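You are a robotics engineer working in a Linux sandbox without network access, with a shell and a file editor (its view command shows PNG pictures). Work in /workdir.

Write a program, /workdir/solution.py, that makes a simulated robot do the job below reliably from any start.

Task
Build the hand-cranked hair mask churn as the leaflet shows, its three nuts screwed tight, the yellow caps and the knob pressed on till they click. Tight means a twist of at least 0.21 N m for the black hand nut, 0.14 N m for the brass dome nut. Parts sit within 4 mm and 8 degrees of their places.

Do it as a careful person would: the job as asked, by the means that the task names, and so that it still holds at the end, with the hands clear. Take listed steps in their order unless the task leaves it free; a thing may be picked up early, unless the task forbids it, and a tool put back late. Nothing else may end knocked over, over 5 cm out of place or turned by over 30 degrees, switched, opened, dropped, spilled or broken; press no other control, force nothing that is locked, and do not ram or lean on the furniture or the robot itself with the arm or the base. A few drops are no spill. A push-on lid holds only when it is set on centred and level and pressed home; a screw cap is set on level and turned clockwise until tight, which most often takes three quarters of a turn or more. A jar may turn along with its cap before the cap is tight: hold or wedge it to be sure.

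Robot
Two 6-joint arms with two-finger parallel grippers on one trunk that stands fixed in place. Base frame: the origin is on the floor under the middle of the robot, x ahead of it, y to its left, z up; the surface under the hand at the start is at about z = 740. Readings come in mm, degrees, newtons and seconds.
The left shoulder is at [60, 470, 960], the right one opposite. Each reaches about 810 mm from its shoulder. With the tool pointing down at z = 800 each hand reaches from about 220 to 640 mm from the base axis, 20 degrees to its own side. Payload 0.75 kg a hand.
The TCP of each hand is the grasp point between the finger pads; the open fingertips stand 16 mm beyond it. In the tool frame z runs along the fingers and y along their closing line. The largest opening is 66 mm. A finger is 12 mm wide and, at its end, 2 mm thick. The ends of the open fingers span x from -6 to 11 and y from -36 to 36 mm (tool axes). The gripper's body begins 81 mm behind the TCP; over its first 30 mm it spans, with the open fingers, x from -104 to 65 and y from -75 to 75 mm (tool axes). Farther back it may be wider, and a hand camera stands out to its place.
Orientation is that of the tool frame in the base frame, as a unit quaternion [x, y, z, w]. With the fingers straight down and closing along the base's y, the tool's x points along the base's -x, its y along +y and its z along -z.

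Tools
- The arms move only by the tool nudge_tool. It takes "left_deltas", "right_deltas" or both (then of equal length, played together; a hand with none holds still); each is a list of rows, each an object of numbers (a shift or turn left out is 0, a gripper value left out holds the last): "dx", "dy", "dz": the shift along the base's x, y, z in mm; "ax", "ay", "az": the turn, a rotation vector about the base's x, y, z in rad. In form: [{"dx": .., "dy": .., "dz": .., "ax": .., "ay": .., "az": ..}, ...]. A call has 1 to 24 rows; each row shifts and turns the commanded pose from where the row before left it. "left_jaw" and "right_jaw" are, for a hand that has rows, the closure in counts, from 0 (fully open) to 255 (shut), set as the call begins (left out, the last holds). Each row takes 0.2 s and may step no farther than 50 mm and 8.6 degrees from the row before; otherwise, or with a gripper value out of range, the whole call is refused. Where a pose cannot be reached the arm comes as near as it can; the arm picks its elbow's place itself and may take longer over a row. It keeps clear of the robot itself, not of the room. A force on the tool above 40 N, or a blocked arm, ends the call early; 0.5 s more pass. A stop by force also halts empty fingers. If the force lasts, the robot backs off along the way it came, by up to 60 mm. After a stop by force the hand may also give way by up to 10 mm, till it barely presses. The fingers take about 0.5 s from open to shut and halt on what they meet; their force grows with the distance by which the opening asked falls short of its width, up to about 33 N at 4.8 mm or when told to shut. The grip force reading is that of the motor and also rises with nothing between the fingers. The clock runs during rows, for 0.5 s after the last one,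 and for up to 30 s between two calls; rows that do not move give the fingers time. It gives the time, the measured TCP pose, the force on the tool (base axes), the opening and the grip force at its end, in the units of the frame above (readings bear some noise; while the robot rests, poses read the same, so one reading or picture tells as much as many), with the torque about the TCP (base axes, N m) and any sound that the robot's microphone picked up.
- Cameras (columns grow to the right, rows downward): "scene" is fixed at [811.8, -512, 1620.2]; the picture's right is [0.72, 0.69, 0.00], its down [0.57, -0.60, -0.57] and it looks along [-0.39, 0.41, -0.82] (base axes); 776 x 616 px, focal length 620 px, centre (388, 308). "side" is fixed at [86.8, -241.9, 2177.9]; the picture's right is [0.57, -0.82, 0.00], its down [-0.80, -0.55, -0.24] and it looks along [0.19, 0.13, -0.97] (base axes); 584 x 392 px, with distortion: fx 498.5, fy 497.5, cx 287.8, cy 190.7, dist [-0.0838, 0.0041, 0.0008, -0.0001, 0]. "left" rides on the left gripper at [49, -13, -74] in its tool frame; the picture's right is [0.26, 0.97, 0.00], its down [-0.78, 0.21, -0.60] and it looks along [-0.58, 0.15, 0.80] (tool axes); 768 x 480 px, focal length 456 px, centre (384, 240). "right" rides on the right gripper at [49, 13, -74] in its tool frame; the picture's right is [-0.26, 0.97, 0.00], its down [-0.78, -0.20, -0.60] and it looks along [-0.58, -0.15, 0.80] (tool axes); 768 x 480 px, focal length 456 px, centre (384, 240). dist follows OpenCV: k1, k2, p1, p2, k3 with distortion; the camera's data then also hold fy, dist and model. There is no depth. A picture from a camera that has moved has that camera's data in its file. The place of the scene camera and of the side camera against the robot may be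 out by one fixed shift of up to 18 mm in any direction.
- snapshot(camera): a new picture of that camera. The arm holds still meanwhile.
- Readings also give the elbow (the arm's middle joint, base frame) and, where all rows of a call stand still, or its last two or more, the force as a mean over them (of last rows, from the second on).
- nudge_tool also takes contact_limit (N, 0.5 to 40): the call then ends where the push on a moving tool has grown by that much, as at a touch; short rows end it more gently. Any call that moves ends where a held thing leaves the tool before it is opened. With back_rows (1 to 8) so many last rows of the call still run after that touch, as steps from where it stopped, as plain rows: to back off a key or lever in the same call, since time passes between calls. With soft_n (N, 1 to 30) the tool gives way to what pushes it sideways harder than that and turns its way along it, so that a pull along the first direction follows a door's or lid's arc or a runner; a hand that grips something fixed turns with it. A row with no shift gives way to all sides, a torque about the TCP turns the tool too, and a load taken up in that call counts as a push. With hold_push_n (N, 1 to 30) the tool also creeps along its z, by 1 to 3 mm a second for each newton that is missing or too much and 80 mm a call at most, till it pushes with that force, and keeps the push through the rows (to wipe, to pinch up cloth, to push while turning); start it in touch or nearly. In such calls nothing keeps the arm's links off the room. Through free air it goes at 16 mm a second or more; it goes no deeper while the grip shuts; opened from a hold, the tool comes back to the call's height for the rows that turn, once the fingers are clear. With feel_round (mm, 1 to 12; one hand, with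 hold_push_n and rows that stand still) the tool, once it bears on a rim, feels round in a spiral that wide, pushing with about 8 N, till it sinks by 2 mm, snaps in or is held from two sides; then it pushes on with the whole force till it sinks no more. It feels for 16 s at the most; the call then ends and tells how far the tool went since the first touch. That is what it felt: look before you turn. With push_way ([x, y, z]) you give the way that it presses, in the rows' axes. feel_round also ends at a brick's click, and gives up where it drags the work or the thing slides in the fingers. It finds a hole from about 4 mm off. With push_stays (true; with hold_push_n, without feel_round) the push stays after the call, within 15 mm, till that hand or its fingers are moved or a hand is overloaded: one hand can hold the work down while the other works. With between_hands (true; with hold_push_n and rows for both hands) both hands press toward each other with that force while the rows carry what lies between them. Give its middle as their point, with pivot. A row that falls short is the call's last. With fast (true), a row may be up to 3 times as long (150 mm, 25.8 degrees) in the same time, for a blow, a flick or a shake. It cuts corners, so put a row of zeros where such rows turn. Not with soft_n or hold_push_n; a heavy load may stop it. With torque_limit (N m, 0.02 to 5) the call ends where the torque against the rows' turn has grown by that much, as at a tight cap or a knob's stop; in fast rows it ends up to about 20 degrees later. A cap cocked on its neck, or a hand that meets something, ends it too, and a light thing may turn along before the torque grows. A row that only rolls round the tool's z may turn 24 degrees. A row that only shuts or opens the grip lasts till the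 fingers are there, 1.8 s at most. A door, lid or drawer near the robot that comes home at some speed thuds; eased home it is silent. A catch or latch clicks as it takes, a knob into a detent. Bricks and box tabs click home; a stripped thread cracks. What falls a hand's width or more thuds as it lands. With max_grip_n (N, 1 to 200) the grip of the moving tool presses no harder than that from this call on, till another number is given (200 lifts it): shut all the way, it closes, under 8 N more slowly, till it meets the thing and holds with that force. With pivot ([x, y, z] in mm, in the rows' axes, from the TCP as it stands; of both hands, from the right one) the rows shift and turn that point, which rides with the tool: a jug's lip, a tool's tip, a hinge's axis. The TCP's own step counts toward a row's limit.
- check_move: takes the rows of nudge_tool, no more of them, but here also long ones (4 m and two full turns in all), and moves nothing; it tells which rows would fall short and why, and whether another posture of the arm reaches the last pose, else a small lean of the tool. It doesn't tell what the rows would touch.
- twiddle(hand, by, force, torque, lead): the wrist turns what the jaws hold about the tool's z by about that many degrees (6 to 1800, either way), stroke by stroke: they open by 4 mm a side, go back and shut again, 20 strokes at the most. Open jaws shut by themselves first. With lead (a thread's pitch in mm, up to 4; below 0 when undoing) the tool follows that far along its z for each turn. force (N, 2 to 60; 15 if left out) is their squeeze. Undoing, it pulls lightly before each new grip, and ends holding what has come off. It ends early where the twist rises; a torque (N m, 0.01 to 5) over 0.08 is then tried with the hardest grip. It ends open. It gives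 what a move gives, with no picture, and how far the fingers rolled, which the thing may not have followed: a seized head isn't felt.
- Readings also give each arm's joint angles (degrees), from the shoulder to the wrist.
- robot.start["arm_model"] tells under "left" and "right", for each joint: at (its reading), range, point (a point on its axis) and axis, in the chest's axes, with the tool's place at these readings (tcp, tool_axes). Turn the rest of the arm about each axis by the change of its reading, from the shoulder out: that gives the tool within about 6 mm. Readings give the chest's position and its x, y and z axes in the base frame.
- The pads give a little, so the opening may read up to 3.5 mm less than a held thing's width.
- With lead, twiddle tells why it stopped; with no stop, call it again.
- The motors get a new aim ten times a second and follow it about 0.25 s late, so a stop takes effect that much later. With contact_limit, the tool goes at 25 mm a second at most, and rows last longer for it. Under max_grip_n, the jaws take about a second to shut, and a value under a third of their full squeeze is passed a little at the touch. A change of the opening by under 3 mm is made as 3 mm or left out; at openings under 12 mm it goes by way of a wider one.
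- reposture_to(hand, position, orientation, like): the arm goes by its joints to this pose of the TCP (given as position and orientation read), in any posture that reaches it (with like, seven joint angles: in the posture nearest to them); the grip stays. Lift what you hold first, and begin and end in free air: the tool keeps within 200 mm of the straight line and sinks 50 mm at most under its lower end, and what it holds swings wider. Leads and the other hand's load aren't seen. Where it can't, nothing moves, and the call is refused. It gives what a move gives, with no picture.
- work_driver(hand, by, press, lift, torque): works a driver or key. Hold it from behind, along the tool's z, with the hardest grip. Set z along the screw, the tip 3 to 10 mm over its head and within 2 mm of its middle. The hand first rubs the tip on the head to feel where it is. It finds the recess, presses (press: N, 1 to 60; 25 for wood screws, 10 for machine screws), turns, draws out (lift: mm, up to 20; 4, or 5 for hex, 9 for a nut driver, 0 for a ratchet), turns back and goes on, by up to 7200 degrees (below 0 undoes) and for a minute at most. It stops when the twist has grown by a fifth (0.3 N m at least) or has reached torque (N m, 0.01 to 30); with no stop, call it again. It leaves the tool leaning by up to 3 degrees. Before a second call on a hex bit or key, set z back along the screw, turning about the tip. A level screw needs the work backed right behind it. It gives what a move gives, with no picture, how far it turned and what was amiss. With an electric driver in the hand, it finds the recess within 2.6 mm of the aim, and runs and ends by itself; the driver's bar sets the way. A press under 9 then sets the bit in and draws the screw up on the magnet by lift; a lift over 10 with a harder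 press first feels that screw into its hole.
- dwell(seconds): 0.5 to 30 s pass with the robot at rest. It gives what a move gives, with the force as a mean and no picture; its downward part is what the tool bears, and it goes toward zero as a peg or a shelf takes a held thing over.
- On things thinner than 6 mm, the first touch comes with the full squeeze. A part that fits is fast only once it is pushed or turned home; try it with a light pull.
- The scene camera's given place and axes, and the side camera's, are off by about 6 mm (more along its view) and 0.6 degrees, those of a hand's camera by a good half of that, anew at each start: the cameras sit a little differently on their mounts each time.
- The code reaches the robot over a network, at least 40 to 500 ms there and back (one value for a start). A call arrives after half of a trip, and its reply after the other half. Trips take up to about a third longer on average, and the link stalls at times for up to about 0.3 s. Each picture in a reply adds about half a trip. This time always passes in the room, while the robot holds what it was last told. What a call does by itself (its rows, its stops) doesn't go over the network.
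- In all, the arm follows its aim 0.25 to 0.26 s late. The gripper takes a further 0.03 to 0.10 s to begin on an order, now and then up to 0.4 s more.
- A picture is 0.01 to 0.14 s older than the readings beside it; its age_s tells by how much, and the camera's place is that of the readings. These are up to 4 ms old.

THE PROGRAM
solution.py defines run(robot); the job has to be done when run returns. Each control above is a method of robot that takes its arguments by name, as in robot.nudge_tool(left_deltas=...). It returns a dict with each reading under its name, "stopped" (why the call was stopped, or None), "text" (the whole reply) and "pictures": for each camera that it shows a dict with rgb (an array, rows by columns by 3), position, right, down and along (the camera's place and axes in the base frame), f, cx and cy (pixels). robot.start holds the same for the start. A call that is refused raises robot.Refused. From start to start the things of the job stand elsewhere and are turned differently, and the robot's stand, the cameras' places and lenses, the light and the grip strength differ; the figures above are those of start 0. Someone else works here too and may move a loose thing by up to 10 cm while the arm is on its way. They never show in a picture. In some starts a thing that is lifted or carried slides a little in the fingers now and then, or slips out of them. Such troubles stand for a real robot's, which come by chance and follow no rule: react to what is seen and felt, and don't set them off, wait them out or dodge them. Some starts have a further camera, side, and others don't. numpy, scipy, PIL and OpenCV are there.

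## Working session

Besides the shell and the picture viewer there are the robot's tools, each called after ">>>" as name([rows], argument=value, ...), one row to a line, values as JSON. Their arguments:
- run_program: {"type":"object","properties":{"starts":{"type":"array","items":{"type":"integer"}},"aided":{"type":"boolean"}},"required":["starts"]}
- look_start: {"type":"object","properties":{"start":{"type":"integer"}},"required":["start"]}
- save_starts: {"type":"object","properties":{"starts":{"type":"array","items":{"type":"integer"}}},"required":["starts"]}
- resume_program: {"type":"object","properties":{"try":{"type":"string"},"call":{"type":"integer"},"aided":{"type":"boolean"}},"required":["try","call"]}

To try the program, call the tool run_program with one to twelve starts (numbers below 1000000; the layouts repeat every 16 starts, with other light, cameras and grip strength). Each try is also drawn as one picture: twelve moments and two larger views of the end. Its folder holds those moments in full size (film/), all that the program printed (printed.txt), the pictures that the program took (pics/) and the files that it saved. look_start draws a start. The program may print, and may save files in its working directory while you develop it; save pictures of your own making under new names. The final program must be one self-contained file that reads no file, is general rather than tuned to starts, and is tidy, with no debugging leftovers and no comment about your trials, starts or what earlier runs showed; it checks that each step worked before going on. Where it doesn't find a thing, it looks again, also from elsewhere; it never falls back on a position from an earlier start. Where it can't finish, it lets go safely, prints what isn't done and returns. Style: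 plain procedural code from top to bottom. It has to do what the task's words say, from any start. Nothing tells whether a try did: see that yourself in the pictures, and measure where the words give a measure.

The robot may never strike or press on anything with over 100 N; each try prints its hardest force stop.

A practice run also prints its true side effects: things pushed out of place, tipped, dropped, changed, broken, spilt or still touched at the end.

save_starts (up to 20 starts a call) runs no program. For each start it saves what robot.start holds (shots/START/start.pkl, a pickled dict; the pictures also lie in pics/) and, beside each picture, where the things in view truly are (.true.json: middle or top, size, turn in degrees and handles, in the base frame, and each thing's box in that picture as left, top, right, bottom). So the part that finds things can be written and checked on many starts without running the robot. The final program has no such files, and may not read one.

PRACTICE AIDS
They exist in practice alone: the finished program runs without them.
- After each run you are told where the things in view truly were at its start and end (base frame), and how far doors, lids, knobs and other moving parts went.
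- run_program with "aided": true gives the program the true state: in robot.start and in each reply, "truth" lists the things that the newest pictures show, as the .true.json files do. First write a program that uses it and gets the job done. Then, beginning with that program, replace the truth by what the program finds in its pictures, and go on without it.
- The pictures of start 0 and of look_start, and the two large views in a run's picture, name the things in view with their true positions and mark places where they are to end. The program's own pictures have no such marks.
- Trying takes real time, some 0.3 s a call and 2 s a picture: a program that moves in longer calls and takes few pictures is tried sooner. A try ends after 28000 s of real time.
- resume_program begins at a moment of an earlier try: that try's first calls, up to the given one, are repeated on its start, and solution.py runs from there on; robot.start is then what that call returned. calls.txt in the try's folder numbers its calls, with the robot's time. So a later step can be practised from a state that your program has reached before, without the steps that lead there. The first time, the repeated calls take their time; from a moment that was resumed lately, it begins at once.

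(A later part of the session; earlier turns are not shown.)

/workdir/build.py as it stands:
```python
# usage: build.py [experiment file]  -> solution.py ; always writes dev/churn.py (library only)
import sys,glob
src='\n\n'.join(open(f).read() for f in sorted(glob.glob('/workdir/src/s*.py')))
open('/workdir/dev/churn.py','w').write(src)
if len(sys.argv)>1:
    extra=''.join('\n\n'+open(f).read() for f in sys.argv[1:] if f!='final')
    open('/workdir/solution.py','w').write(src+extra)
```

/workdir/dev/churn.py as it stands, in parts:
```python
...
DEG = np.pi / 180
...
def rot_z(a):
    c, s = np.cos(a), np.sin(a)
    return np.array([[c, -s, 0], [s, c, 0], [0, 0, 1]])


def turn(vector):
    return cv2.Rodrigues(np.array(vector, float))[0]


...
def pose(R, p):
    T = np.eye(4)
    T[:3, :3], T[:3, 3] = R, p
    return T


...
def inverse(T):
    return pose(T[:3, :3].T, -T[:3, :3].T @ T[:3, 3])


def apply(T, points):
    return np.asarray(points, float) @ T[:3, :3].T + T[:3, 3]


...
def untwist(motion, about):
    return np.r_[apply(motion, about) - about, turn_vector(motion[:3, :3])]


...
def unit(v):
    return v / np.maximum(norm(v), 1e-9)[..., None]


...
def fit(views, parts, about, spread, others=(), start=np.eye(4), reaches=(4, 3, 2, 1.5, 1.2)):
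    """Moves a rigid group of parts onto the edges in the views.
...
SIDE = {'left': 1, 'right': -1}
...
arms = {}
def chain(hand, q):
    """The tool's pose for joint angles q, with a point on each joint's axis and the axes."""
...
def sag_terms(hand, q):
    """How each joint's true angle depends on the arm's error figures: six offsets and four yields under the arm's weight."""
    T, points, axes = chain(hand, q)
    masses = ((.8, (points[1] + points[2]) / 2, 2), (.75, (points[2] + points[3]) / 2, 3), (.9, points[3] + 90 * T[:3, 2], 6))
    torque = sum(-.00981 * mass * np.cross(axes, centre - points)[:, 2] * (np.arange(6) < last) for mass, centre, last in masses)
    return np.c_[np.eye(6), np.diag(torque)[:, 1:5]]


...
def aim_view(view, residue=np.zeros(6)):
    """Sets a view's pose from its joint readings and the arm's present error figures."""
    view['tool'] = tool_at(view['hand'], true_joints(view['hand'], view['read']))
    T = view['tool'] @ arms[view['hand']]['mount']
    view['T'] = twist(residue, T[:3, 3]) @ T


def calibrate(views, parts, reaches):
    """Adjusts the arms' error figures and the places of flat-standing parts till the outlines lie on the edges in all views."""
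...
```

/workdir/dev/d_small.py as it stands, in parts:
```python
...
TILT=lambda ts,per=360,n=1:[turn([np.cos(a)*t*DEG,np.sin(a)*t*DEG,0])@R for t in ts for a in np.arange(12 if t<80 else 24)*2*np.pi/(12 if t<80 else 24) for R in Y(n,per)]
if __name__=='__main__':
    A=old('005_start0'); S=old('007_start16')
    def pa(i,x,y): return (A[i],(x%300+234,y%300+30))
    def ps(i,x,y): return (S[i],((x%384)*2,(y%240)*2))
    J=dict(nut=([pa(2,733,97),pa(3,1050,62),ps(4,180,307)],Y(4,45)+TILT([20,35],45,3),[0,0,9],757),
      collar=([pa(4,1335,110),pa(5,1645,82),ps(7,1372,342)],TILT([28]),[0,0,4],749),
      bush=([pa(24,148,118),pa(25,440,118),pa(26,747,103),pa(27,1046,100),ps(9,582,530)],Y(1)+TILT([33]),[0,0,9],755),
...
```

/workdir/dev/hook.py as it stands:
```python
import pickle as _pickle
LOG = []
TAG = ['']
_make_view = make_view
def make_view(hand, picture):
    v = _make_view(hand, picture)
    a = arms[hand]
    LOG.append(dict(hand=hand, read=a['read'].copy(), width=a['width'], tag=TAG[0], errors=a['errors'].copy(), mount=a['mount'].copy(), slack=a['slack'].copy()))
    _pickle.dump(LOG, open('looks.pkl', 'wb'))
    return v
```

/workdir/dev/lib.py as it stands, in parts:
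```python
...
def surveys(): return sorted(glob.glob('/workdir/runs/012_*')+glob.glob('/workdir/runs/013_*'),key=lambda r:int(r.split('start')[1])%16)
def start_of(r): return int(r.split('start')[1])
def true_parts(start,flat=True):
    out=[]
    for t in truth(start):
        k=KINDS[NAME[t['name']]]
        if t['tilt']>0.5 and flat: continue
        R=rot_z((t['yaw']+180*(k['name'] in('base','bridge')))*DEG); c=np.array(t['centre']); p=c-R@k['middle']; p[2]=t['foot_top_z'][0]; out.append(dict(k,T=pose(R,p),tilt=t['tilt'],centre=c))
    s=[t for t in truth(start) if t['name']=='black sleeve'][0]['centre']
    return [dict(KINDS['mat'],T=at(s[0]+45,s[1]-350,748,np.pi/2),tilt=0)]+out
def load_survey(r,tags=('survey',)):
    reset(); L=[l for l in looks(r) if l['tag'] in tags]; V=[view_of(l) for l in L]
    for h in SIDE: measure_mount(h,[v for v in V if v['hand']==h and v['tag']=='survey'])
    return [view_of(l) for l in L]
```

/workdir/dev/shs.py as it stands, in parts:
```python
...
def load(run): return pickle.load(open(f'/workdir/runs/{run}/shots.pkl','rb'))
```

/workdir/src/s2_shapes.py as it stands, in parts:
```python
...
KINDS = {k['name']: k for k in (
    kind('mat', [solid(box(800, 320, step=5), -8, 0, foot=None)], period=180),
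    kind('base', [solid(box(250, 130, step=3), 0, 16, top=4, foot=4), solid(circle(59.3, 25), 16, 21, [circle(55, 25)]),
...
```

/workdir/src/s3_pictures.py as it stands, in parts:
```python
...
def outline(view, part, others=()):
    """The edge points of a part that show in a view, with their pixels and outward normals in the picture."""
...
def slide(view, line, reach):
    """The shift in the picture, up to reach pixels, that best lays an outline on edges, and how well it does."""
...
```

```bash
cd /workdir && sed -i "s/-8, 0, foot=None)\], period=180/-8, 0, top=2.5, foot=None)], period=180/" src/s2_shapes.py && python3 build.py && cd dev && sed -i 's/at(s\[0\]+45,/at(s[0]+48,/' lib.py && cat > /tmp/t.py <<'E'
import sys; sys.path.insert(0,'/workdir/dev')
from lib import *
r='/workdir/runs/008_start'+sys.argv[1]
V=load_survey(r,('survey','cal')); P=true_parts(start_of(r)); T0=[p['T'].copy() for p in P]
S=[v for v in V if v['tag']=='survey']
calibrate(S,P[:1],(25,20,16,12,9,7,5))
Q=[p for p in P if p['name'] in('mat','base','bridge','gear','big gear','sleeve','bar','crank','bush','collar','pot')]
calibrate(S,Q,(8,6,5,4,3,2,2,1.5,1.5)); print('survey only',(arms['left']['errors']/DEG).round(2),(arms['right']['errors']/DEG).round(2))
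def test():
    out=[]
    for v in V:
        if v['tag']=='cal':
            aim_view(v); tcp=v['tool'][:3,3]; m,q,n,H=fit([v],Q,tcp,[4,4,4,.02,.02,.02],reaches=(10,8,6,4,3,2,1.5,1.2)); x=-untwist(m,tcp); T,pts,ax=chain(v['hand'],v['read'])
            J=np.c_[np.cross(ax,tcp-pts),ax].T; out.append(np.r_[v['hand']=='right',v['read']/DEG,x[:3],x[3:]/DEG,np.linalg.solve(J,x)/DEG,q])
    out=np.array(out); print('rms',np.sqrt((out[:,7:19]**2).mean(0)).round(2)); return out
test()
for v in V: aim_view(v)
C.VIEW_SPREAD=np.array([1,1,1,.003,.003,.003])
calibrate(V,Q,(8,6,5,4,3,2,2,1.5,1.5)); print('all',(arms['left']['errors']/DEG).round(2),(arms['right']['errors']/DEG).round(2))
print(np.array([p['T'][:2,3]-T[:2,3] for p,T in zip(P,T0)]).T.round(1))
o=test(); pickle.dump(o,open('/tmp/res%s.pkl'%sys.argv[1],'wb'))
if sys.argv[1]=='1':
    for x in o[20:]: print(x[1:7].round().astype(int),x[7:10].round(1),x[10:13].round(2),x[13:19].round(2))
E
export OMP_NUM_THREADS=1; python3 /tmp/t.py 1 > /tmp/o0 2>&1 & python3 /tmp/t.py 3 > /tmp/o1 2>&1; wait; cat /tmp/o0 /tmp/o1
```

```text
survey only [ 0.31  0.44  0.04 -0.71  1.18  2.25 -0.02 -0.08 -0.02  0.06] [-0.1   0.17  0.41  0.38  1.51 -0.99  0.01 -0.16  0.    0.01]
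rms [0.62 1.3  0.68 0.26 0.16 0.12 0.11 0.22 0.4  0.48 0.33 0.45]
all [ 0.06  0.26  0.66 -0.61  1.19  1.86 -0.02 -0.2   0.12 -0.81] [-0.03 -0.06  0.75  0.4   1.41 -1.1   0.01 -0.18 -0.03 -0.25]
[[-3.  -4.7 -5.1 -5.1  0.  -5.1 -5.1 -4.6  0.  -5.2 -5.  -5.  -4.8 -4.9 -4.8]
 [-0.2 -0.5 -0.5 -0.   0.  -0.2 -0.3 -0.5  0.  -0.2 -0.3 -0.7 -0.6 -0.3  0.1]]
rms [0.47 0.36 0.41 0.13 0.11 0.1  0.06 0.09 0.21 0.38 0.22 0.37]
[ -48   22   78    4   46 -158] [-0.   0.7 -0.3] [-0.11  0.   -0.03] [ 0.09 -0.14  0.31 -0.16 -0.26  0.15]
[ -49   16   90    2   34 -157] [-0.4  0.2 -0.5] [-0.04  0.03 -0.06] [ 0.01 -0.05  0.18 -0.13 -0.14  0.13]
[ -47   34   55   -1   67 -148] [ 0.1  0.4 -0.3] [-0.23 -0.04  0.02] [ 0.08 -0.23  0.49 -0.15 -0.46  0.07]
[ -59   24   90   27   36 -137] [-0.3 -0.1 -0.2] [-0.3  -0.13 -0.17] [ 0.02 -0.15  0.4   0.16 -0.59 -0.16]
[ -52   26   77    6   45 -136] [ 0.   0.5 -0.3] [-0.2   0.09 -0.09] [ 0.13 -0.13  0.29 -0.37 -0.28  0.33]
[-63  25  79  16  56 -89] [ 0.8 -0.1  0.7] [-0.23  0.22 -0.02] [ 0.2  -0.02 -0.14 -0.44 -0.03  0.35]
[-45  25  82 -11  45 -76] [-0.6 -0.5  0.6] [-0.07  0.29 -0.11] [ 0.03  0.05 -0.21 -0.35  0.36  0.2 ]
[-48  17 106 -32  21 -62] [-1.2 -1.3 -0.3] [-0.31  0.   -0.28] [-0.09  0.05  0.14 -1.26 -0.21  1.27]
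[-50   9 115 -19  19 -51] [-1.2 -0.5 -0.2] [-0.27  0.2  -0.35] [ 0.07 -0.02  0.13 -1.67 -0.01  1.73]
[-41  35  59 -11  79   9] [ 0.1 -0.2  0. ] [ 0.05  0.06 -0.  ] [-0.01  0.13 -0.24  0.01  0.19 -0.04]
[-39  22  87  -9  57  20] [-0.1  0.1 -0.3] [ 0.06  0.11 -0.07] [ 0.02  0.07 -0.06 -0.03  0.13  0.08]
[-49  10 104   9  46  25] [-0.   0.4  0. ] [0.08 0.02 0.07] [ 0.   -0.01 -0.01  0.07  0.1  -0.09]
[-54  31  61  15  79  28] [0.9 0.1 0.5] [ 0.13 -0.06  0.16] [ 0.03  0.2  -0.42  0.13  0.31 -0.05]
[-48   9 113   0  30  29] [-0.7 -0.2 -0.3] [0.09 0.06 0.01] [-0.12  0.01  0.    0.14  0.1  -0.23]
[-40  26  82  -7  55  83] [ 0.3  0.  -0. ] [ 0.17 -0.09  0.04] [-0.06  0.06 -0.12  0.26  0.08 -0.2 ]
[-43  43  55  -3  61 139] [ 0.3 -0.1 -0.5] [ 0.06 -0.16  0.07] [-0.05  0.03  0.06  0.2  -0.17 -0.15]
[-36  33  58  -4  71 141] [ 0.2  0.5 -0.7] [ 0.1  -0.25  0.13] [-0.04 -0.15  0.41  0.27 -0.41 -0.15]
[-42  28  68   3  60 146] [ 0.4  0.6 -0.8] [ 0.01 -0.15  0.1 ] [ 0.03 -0.07  0.29  0.15 -0.32 -0.11]
[-50  35  71  16  44 158] [ 0.3 -0.3  0.1] [-0.02 -0.19  0.05] [-0.05  0.03 -0.01  0.27 -0.12 -0.25]
[-33  34  62 -12  64 161] [ 0.2 -0.2 -1. ] [-0.03 -0.15  0.09] [-0.04 -0.03  0.26  0.07 -0.4  -0.06]
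survey only [-1.55 -1.93  0.79 -0.13  2.82  0.81  0.04 -0.16  0.05  0.03] [ 0.83  0.23 -0.29 -1.09  0.12  0.81  0.   -0.03 -0.    0.02]
rms [2.86 3.19 2.06 0.51 0.69 0.83 0.47 0.8  1.65 1.01 1.47 1.31]
all [-1.31 -1.32 -0.1  -0.1   2.42  1.05 -0.03  0.06 -0.17  0.64] [ 0.75  0.16  1.34 -1.48 -0.5   0.7   0.01 -0.4   0.11  0.09]
[[ 1.5  1.3 -3.3 -0.8  0.   5.9  3.4  0.  14.1  6.1  1.4 -0.8  0.4  5.3  1.4  0. ]
 [ 2.3 -0.4  0.8 -5.2  0.   3.3 -7.7  0.   0.5 -8.8 -7.6 -1.6 -1.3 -6.2 -3.5  0. ]]
rms [2.61 2.51 1.95 0.46 0.63 0.72 0.48 0.65 1.19 1.08 1.05 1.38]
```

```bash
cd /workdir/dev && cat > t_meas.py <<'E'
# per-view true camera poses (from the true parts), saved for calibration studies
from lib import *
def grab(v,parts,reach=44):
    T0=v['T'].copy(); best=None
    for roll in np.radians([-4.5,-3,-1.5,0,1.5,3,4.5]):
        v['T']=T0@pose(rot_z(roll),[0,0,0]); Ls=[outline(v,p) for p in parts]; L={k:np.concatenate([l[k] for l in Ls]) for k in Ls[0]}
        if len(L['uv'])<100: v['T']=T0; return None
        d,sc=slide(v,L,reach)
        if best is None or sc>best[0]: best=(sc,v['T']@pose(turn([d[1]/v['f'],-d[0]/v['f'],0]),[0,0,0]))
    v['T']=best[1]; del v['maps']
    m,q,n,H=fit([v],parts,v['T'][:3,3],[8,8,8,.03,.03,.03],reaches=(10,8,6,4,3,2,1.5,1.2)); v['T']=inverse(m)@v['T']; return q,H
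for r in (surveys()+['/workdir/runs/008_start1','/workdir/runs/008_start3'])[int(sys.argv[1])::2]:
    V=load_survey(r,('survey','cal')); P=true_parts(start_of(r)); out=[]
    calibrate([v for v in V if v['tag']=='survey'],[dict(P[0])],(25,20,16,12,9,7,5))
    Q=[p for p in P if p['name'] not in('paddle',)]
    for v in V:
        aim_view(v); g=grab(v,Q)
        out.append(dict(hand=v['hand'],read=v['read'],T=v['T'],q=g[0] if g else 0,H=g[1] if g else None,mount=arms[v['hand']]['mount'],tag=v['tag']))
    print(start_of(r),np.array([o['q'] for o in out]).round(2)[:20]); pickle.dump(out,open(r+'/meas.pkl','wb'))
E
export OMP_NUM_THREADS=1; python3 t_meas.py 0 > /tmp/o0 2>&1 & python3 t_meas.py 1 > /tmp/o1 2>&1; wait; cat /tmp/o0 /tmp/o1
```

```text
96 [0.74 0.73 0.71 0.7  0.76 0.69 0.71 0.78 0.72 0.67 0.63 0.76 0.67 0.66 0.68 0.72 0.7  0.68 0.76 0.69]
98 [0.83 0.74 0.7  0.7  0.73 0.66 0.72 0.81 0.8  0.64 0.81 0.8  0.75 0.7  0.71 0.68 0.64 0.75 0.84 0.66]
100 [0.71 0.68 0.68 0.68 0.69 0.66 0.64 0.   0.74 0.59 0.77 0.77 0.73 0.68 0.69 0.73 0.79 0.79 0.79 0.69]
101 [0.82 0.77 0.72 0.71 0.75 0.71 0.71 0.83 0.81 0.67 0.85 0.75 0.74 0.71 0.72 0.64 0.7  0.   0.84 0.71]
103 [0.76 0.73 0.75 0.76 0.72 0.72 0.75 0.82 0.8  0.69 0.84 0.81 0.74 0.71 0.71 0.73 0.79 0.81 0.9  0.74]
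105 [0.82 0.75 0.7  0.67 0.76 0.65 0.73 0.83 0.79 0.66 0.78 0.77 0.75 0.67 0.68 0.52 0.69 0.   0.84 0.7 ]
107 [0.78 0.74 0.72 0.73 0.68 0.78 0.77 0.8  0.81 0.73 0.73 0.75 0.7  0.67 0.72 0.54 0.66 0.   0.8  0.73]
3118 [0.73 0.66 0.68 0.66 0.67 0.65 0.68 0.73 0.74 0.62 0.78 0.72 0.7  0.65 0.68 0.69 0.74 0.8  0.79 0.67]
1 [0.78 0.72 0.73 0.73 0.72 0.74 0.72 0.76 0.7  0.73 0.75 0.73 0.72 0.75 0.73 0.7  0.76 0.74 0.65 0.71]
97 [0.8  0.78 0.74 0.72 0.79 0.75 0.75 0.79 0.83 0.69 0.81 0.74 0.71 0.69 0.71 0.66 0.7  0.   0.79 0.68]
99 [0.79 0.75 0.73 0.72 0.7  0.75 0.76 0.81 0.86 0.74 0.75 0.68 0.69 0.7  0.69 0.68 0.7  0.75 0.8  0.73]
1108 [0.76 0.74 0.72 0.71 0.76 0.69 0.71 0.   0.79 0.65 0.77 0.76 0.76 0.68 0.71 0.73 0.8  0.8  0.79 0.69]
102 [0.82 0.76 0.69 0.66 0.71 0.72 0.75 0.   0.81 0.66 0.83 0.82 0.77 0.72 0.75 0.67 0.76 0.8  0.86 0.71]
104 [0.75 0.72 0.7  0.71 0.76 0.68 0.73 0.75 0.72 0.65 0.81 0.8  0.73 0.73 0.73 0.78 0.72 0.   0.76 0.74]
106 [0.82 0.76 0.75 0.75 0.76 0.73 0.78 0.   0.8  0.7  0.79 0.77 0.74 0.7  0.73 0.67 0.72 0.73 0.82 0.67]
2109 [0.79 0.76 0.76 0.69 0.74 0.75 0.74 0.   0.8  0.7  0.83 0.79 0.77 0.71 0.73 0.7  0.74 0.74 0.83 0.67]
4127 [0.76 0.73 0.71 0.68 0.72 0.73 0.75 0.73 0.84 0.66 0.84 0.77 0.76 0.73 0.71 0.63 0.71 0.69 0.8  0.75]
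3 [0.75 0.71 0.73 0.66 0.76 0.74 0.77 0.76 0.69 0.69 0.74 0.64 0.69 0.67 0.66 0.62 0.67 0.66 0.63 0.63]
```

```bash
cd /workdir/dev && cat > t_reg.py <<'E'
from lib import *
R=surveys()+['/workdir/runs/008_start1','/workdir/runs/008_start3']
def terms(h,q,mount):
    T,pts,ax=chain(h,q); eye=(T@mount)[:3,3]; J=np.c_[np.cross(ax,eye-pts),ax].T; S=sag_terms(h,q); Rt=T[:3,:3]; tip=apply(T,[0,0,10]); z=np.zeros(3)
    rot=lambda a,p:np.r_[np.cross(a,eye-p),a]; G={}
    G['off']=(J@S[:,:6],2*DEG); G['sag']=(J@S[:,6:],.01)
    G['mrot']=(np.array([rot(Rt[:,0],tip),rot(Rt[:,1],tip)]).T,.005)
    G['mshift']=(np.r_[Rt,np.zeros((3,3))],1.)
    G['shoulder']=(np.r_[np.eye(3),np.zeros((3,3))],4.)
    G['lean']=(np.array([rot(np.eye(3)[i],pts[0]) for i in (0,1)]).T,.005)
    G['links']=(np.array([np.r_[unit(pts[2]-pts[1]),z],np.r_[unit(pts[3]-pts[2]),z]]).T,2.)
    G['gain']=(J*(q-np.array([-.7*SIDE[h],.3,1.5,0,1.2,0])),.01)
    G['q3sign']=(J[:,3:4]*np.tanh(S[3,8]/.03),.003)
    G['q5load']=(J[:,5:6]*np.cross(Rt[:,2],Rt[:,0])[2],.01)
    return eye,T@mount,G
def study(keys,show=()):
    X={h:[] for h in SIDE}; res=[]
    for r in R:
        M=pickle.load(open(r+'/meas.pkl','rb'))
        for h in SIDE:
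            As=[];ys=[];Ws=[]
            for m in M:
                if m['hand']!=h or m['q']<.6: continue
                eye,T,G=terms(h,m['read'],m['mount']); y=untwist(m['T']@inverse(T),eye); A=np.hstack([G[k][0] for k in keys]); sp=np.concatenate([[G[k][1]]*G[k][0].shape[1] for k in keys])
                Cv=np.linalg.inv(m['H']+np.eye(6)*1e-4)+np.diag([.5]*3+[.001]*3)**2; As.append(A); ys.append(y); Ws.append(np.linalg.inv(Cv))
            H=np.diag(sp**-2.)+sum(A.T@W@A for A,W in zip(As,Ws)); g=sum(A.T@W@y for A,W,y in zip(As,Ws,ys)); x=np.linalg.solve(H,g); X[h].append(x)
            for A,W,y in zip(As,Ws,ys):
                xl=np.linalg.solve(H-A.T@W@A,g-A.T@W@y); e=y-A@xl; res.append(e@W@e)
    print(keys,'LOO chi2 median',np.median(res).round(1),'mean',np.mean(np.minimum(res,100)).round(1))
    i=0
    for k in keys:
        n=G[k][0].shape[1]; u=1/DEG if G[k][1]<.1 else 1
        if k in show:
            for h in SIDE: x=np.array(X[h])[:,i:i+n]*u; print('   ',k,h,x.mean(0).round(2),x.std(0).round(2))
        i+=n
b=['off','sag']
study(b,b)
for k in ('mrot','mshift','shoulder','lean','links','gain','q3sign','q5load'): study(b+[k],[k])
study(b+['mrot','mshift','shoulder','lean','links'],['off','sag','mrot','mshift','shoulder','lean','links'])
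E
OMP_NUM_THREADS=1 python3 t_reg.py
```

```text
['off', 'sag'] LOO chi2 median 30.7 mean 39.1
    off left [0.16 0.82 0.12 0.14 0.92 0.99] [0.85 0.67 0.87 1.94 1.12 2.55]
    off right [ 0.19  0.6  -0.35 -0.54  0.66 -0.7 ] [0.85 0.79 0.64 1.96 1.4  1.56]
    sag left [-0.03 -0.24  1.01 -0.19] [0.04 0.32 0.52 0.72]
    sag right [-0.01 -0.09  0.83 -0.28] [0.03 0.25 0.56 0.66]
['off', 'sag', 'mrot'] LOO chi2 median 27.1 mean 33.7
    mrot left [0.01 0.25] [0.1 0.1]
    mrot right [-0.    0.27] [0.09 0.09]
['off', 'sag', 'mshift'] LOO chi2 median 31.7 mean 38.0
    mshift left [-0.42  0.31 -0.35] [0.95 0.6  0.65]
    mshift right [-0.12 -0.   -0.5 ] [0.89 0.6  0.6 ]
['off', 'sag', 'shoulder'] LOO chi2 median 21.5 mean 29.7
    shoulder left [ 2.64 -0.23  0.99] [3.43 1.83 1.03]
    shoulder right [0.52 0.78 0.78] [4.05 1.88 1.39]
['off', 'sag', 'lean'] LOO chi2 median 28.0 mean 34.0
    lean left [0.27 0.43] [0.15 0.32]
    lean right [-0.35  0.36] [0.17 0.33]
['off', 'sag', 'links'] LOO chi2 median 30.3 mean 37.6
    links left [0.56 1.05] [0.54 1.96]
    links right [0.59 0.36] [0.65 2.27]
['off', 'sag', 'gain'] LOO chi2 median 31.2 mean 39.7
    gain left [-0.18 -0.13  0.26 -1.09  0.47 -0.03] [0.16 0.23 0.27 0.61 0.54 0.03]
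    gain right [-0.1  -0.01  0.21 -0.93  0.3  -0.01] [0.19 0.33 0.25 0.48 0.46 0.04]
['off', 'sag', 'q3sign'] LOO chi2 median 29.3 mean 38.8
    q3sign left [0.2] [0.11]
    q3sign right [0.16] [0.12]
['off', 'sag', 'q5load'] LOO chi2 median 30.9 mean 39.0
    q5load left [-0.17] [0.26]
    q5load right [-0.14] [0.38]
['off', 'sag', 'mrot', 'mshift', 'shoulder', 'lean', 'links'] LOO chi2 median 14.0 mean 20.3
    off left [ 0.   -0.06  0.16  0.21  0.67  0.81] [0.58 0.38 0.62 1.85 0.99 2.7 ]
    off right [ 0.13  0.12 -0.23 -0.54  0.45 -0.75] [0.63 0.52 0.5  1.91 1.09 1.48]
    sag left [-0.   -0.1   0.13 -0.13] [0.03 0.17 0.24 0.27]
    sag right [-0.01 -0.05 -0.13  0.02] [0.03 0.1  0.16 0.26]
    mrot left [-0.02  0.19] [0.09 0.09]
    mrot right [-0.02  0.21] [0.07 0.1 ]
    mshift left [ 0.14  0.01 -0.23] [0.81 0.29 0.6 ]
    mshift right [ 0.02 -0.02 -0.17] [0.37 0.29 0.4 ]
    shoulder left [ 2.87 -0.76 -0.51] [3.5  1.7  1.17]
    shoulder right [ 0.54  1.03 -0.19] [3.85 1.97 1.63]
    lean left [0.12 0.3 ] [0.14 0.35]
    lean right [-0.19  0.2 ] [0.2  0.34]
    links left [ 0.26 -0.76] [0.46 0.83]
    links right [ 0.33 -0.64] [0.46 1.06]
```

```bash
cd /workdir/dev && python3 - <<'E'
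s=open('t_reg.py').read(); s=s[:s.index("b=['off','sag']")]
s=s.replace("    return eye,T@mount,G","""    G['harm']=(np.c_[J*np.sin(q),J*np.cos(q)],.01)
    G['harm2']=(np.c_[J*np.sin(2*q),J*np.cos(2*q)],.003)
    G['q4sign']=(J[:,4:5]*np.tanh(S[4,9]/.03),.003)
    return eye,T@mount,G""")
open('t_reg.py','w').write(s+'''
if __name__=='__main__':
  b=['off','mrot','shoulder']
  study(b,b); study(b+['sag'],['sag']); study(b+['lean'],b+['lean']); b+=['lean']
  for k in ('sag','mshift','links','gain','q3sign','q4sign','q5load','harm','harm2'): study(b+[k],[k])
''')
E
OMP_NUM_THREADS=1 python3 t_reg.py
```

```text
['off', 'mrot', 'shoulder'] LOO chi2 median 16.6 mean 23.0
    off left [ 0.02  0.19 -0.    0.15  0.47  0.84] [0.62 0.22 0.33 1.95 1.17 2.67]
    off right [ 0.14  0.32 -0.29 -0.56  0.31 -0.74] [0.66 0.19 0.43 1.97 1.2  1.48]
    mrot left [-0.    0.25] [0.09 0.09]
    mrot right [-0.01  0.27] [0.06 0.09]
    shoulder left [ 2.47 -0.32  0.79] [3.59 1.68 1.65]
    shoulder right [0.25 0.68 0.77] [4.03 1.8  1.6 ]
['off', 'mrot', 'shoulder', 'sag'] LOO chi2 median 17.7 mean 24.3
    sag left [ 0.   -0.11  0.16 -0.22] [0.03 0.21 0.36 0.29]
    sag right [ 0.   -0.1  -0.16 -0.  ] [0.03 0.12 0.23 0.28]
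['off', 'mrot', 'shoulder', 'lean'] LOO chi2 median 13.0 mean 18.8
    off left [ 0.02 -0.11  0.03  0.22  0.48  0.83] [0.59 0.35 0.32 1.85 1.13 2.69]
    off right [ 0.13  0.04 -0.27 -0.55  0.34 -0.75] [0.63 0.47 0.45 1.9  1.18 1.48]
    mrot left [-0.01  0.21] [0.09 0.07]
    mrot right [-0.01  0.21] [0.06 0.08]
    shoulder left [ 2.46 -0.65  0.92] [3.49 1.66 1.34]
    shoulder right [0.37 0.96 0.67] [4.   1.93 1.33]
    lean left [0.11 0.29] [0.15 0.34]
    lean right [-0.17  0.19] [0.21 0.34]
['off', 'mrot', 'shoulder', 'lean', 'sag'] LOO chi2 median 14.8 mean 20.0
    sag left [ 0.   -0.07  0.13 -0.18] [0.03 0.19 0.34 0.28]
    sag right [-0.   -0.04 -0.13 -0.03] [0.02 0.12 0.19 0.26]
['off', 'mrot', 'shoulder', 'lean', 'mshift'] LOO chi2 median 12.2 mean 18.5
    mshift left [ 0.11 -0.04 -0.27] [0.77 0.3  0.57]
    mshift right [ 0.01  0.01 -0.19] [0.42 0.25 0.23]
['off', 'mrot', 'shoulder', 'lean', 'links'] LOO chi2 median 13.3 mean 19.1
    links left [ 0.29 -0.54] [0.6  0.64]
    links right [ 0.44 -0.45] [0.42 0.86]
['off', 'mrot', 'shoulder', 'lean', 'gain'] LOO chi2 median 14.5 mean 20.5
    gain left [-0.1   0.1   0.12 -0.17 -0.02 -0.01] [0.07 0.21 0.13 0.39 0.37 0.02]
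    gain right [-0.07  0.14  0.11  0.16 -0.22 -0.02] [0.08 0.24 0.1  0.23 0.34 0.03]
['off', 'mrot', 'shoulder', 'lean', 'q3sign'] LOO chi2 median 13.5 mean 19.1
    q3sign left [0.04] [0.1]
    q3sign right [-0.04] [0.06]
['off', 'mrot', 'shoulder', 'lean', 'q4sign'] LOO chi2 median 13.9 mean 19.5
    q4sign left [-0.06] [0.05]
    q4sign right [-0.05] [0.06]
['off', 'mrot', 'shoulder', 'lean', 'q5load'] LOO chi2 median 13.4 mean 18.8
    q5load left [-0.05] [0.21]
    q5load right [-0.07] [0.27]
['off', 'mrot', 'shoulder', 'lean', 'harm'] LOO chi2 median 15.5 mean 22.0
    harm left [-0.09  0.15  0.08 -0.14  0.09 -0.02 -0.05  0.13 -0.14  0.05 -0.05 -0.  ] [0.17 0.26 0.18 0.4  0.17 0.04 0.2  0.31 0.16 0.17 0.39 0.06]
    harm right [ 0.01  0.18  0.03  0.16  0.11 -0.04  0.15  0.08 -0.13 -0.07  0.22  0.  ] [0.1  0.27 0.15 0.23 0.09 0.04 0.18 0.19 0.13 0.17 0.31 0.06]
['off', 'mrot', 'shoulder', 'lean', 'harm2'] LOO chi2 median 15.4 mean 21.7
    harm2 left [-0.01  0.04 -0.03 -0.02  0.03 -0.01 -0.04  0.05  0.    0.01 -0.02  0.01] [0.08 0.11 0.04 0.09 0.12 0.04 0.04 0.08 0.06 0.03 0.04 0.04]
    harm2 right [ 0.02  0.05 -0.03  0.04  0.11 -0.03  0.04  0.03  0.01 -0.01 -0.02 -0.01] [0.05 0.11 0.05 0.05 0.1  0.05 0.06 0.07 0.05 0.03 0.04 0.03]
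```

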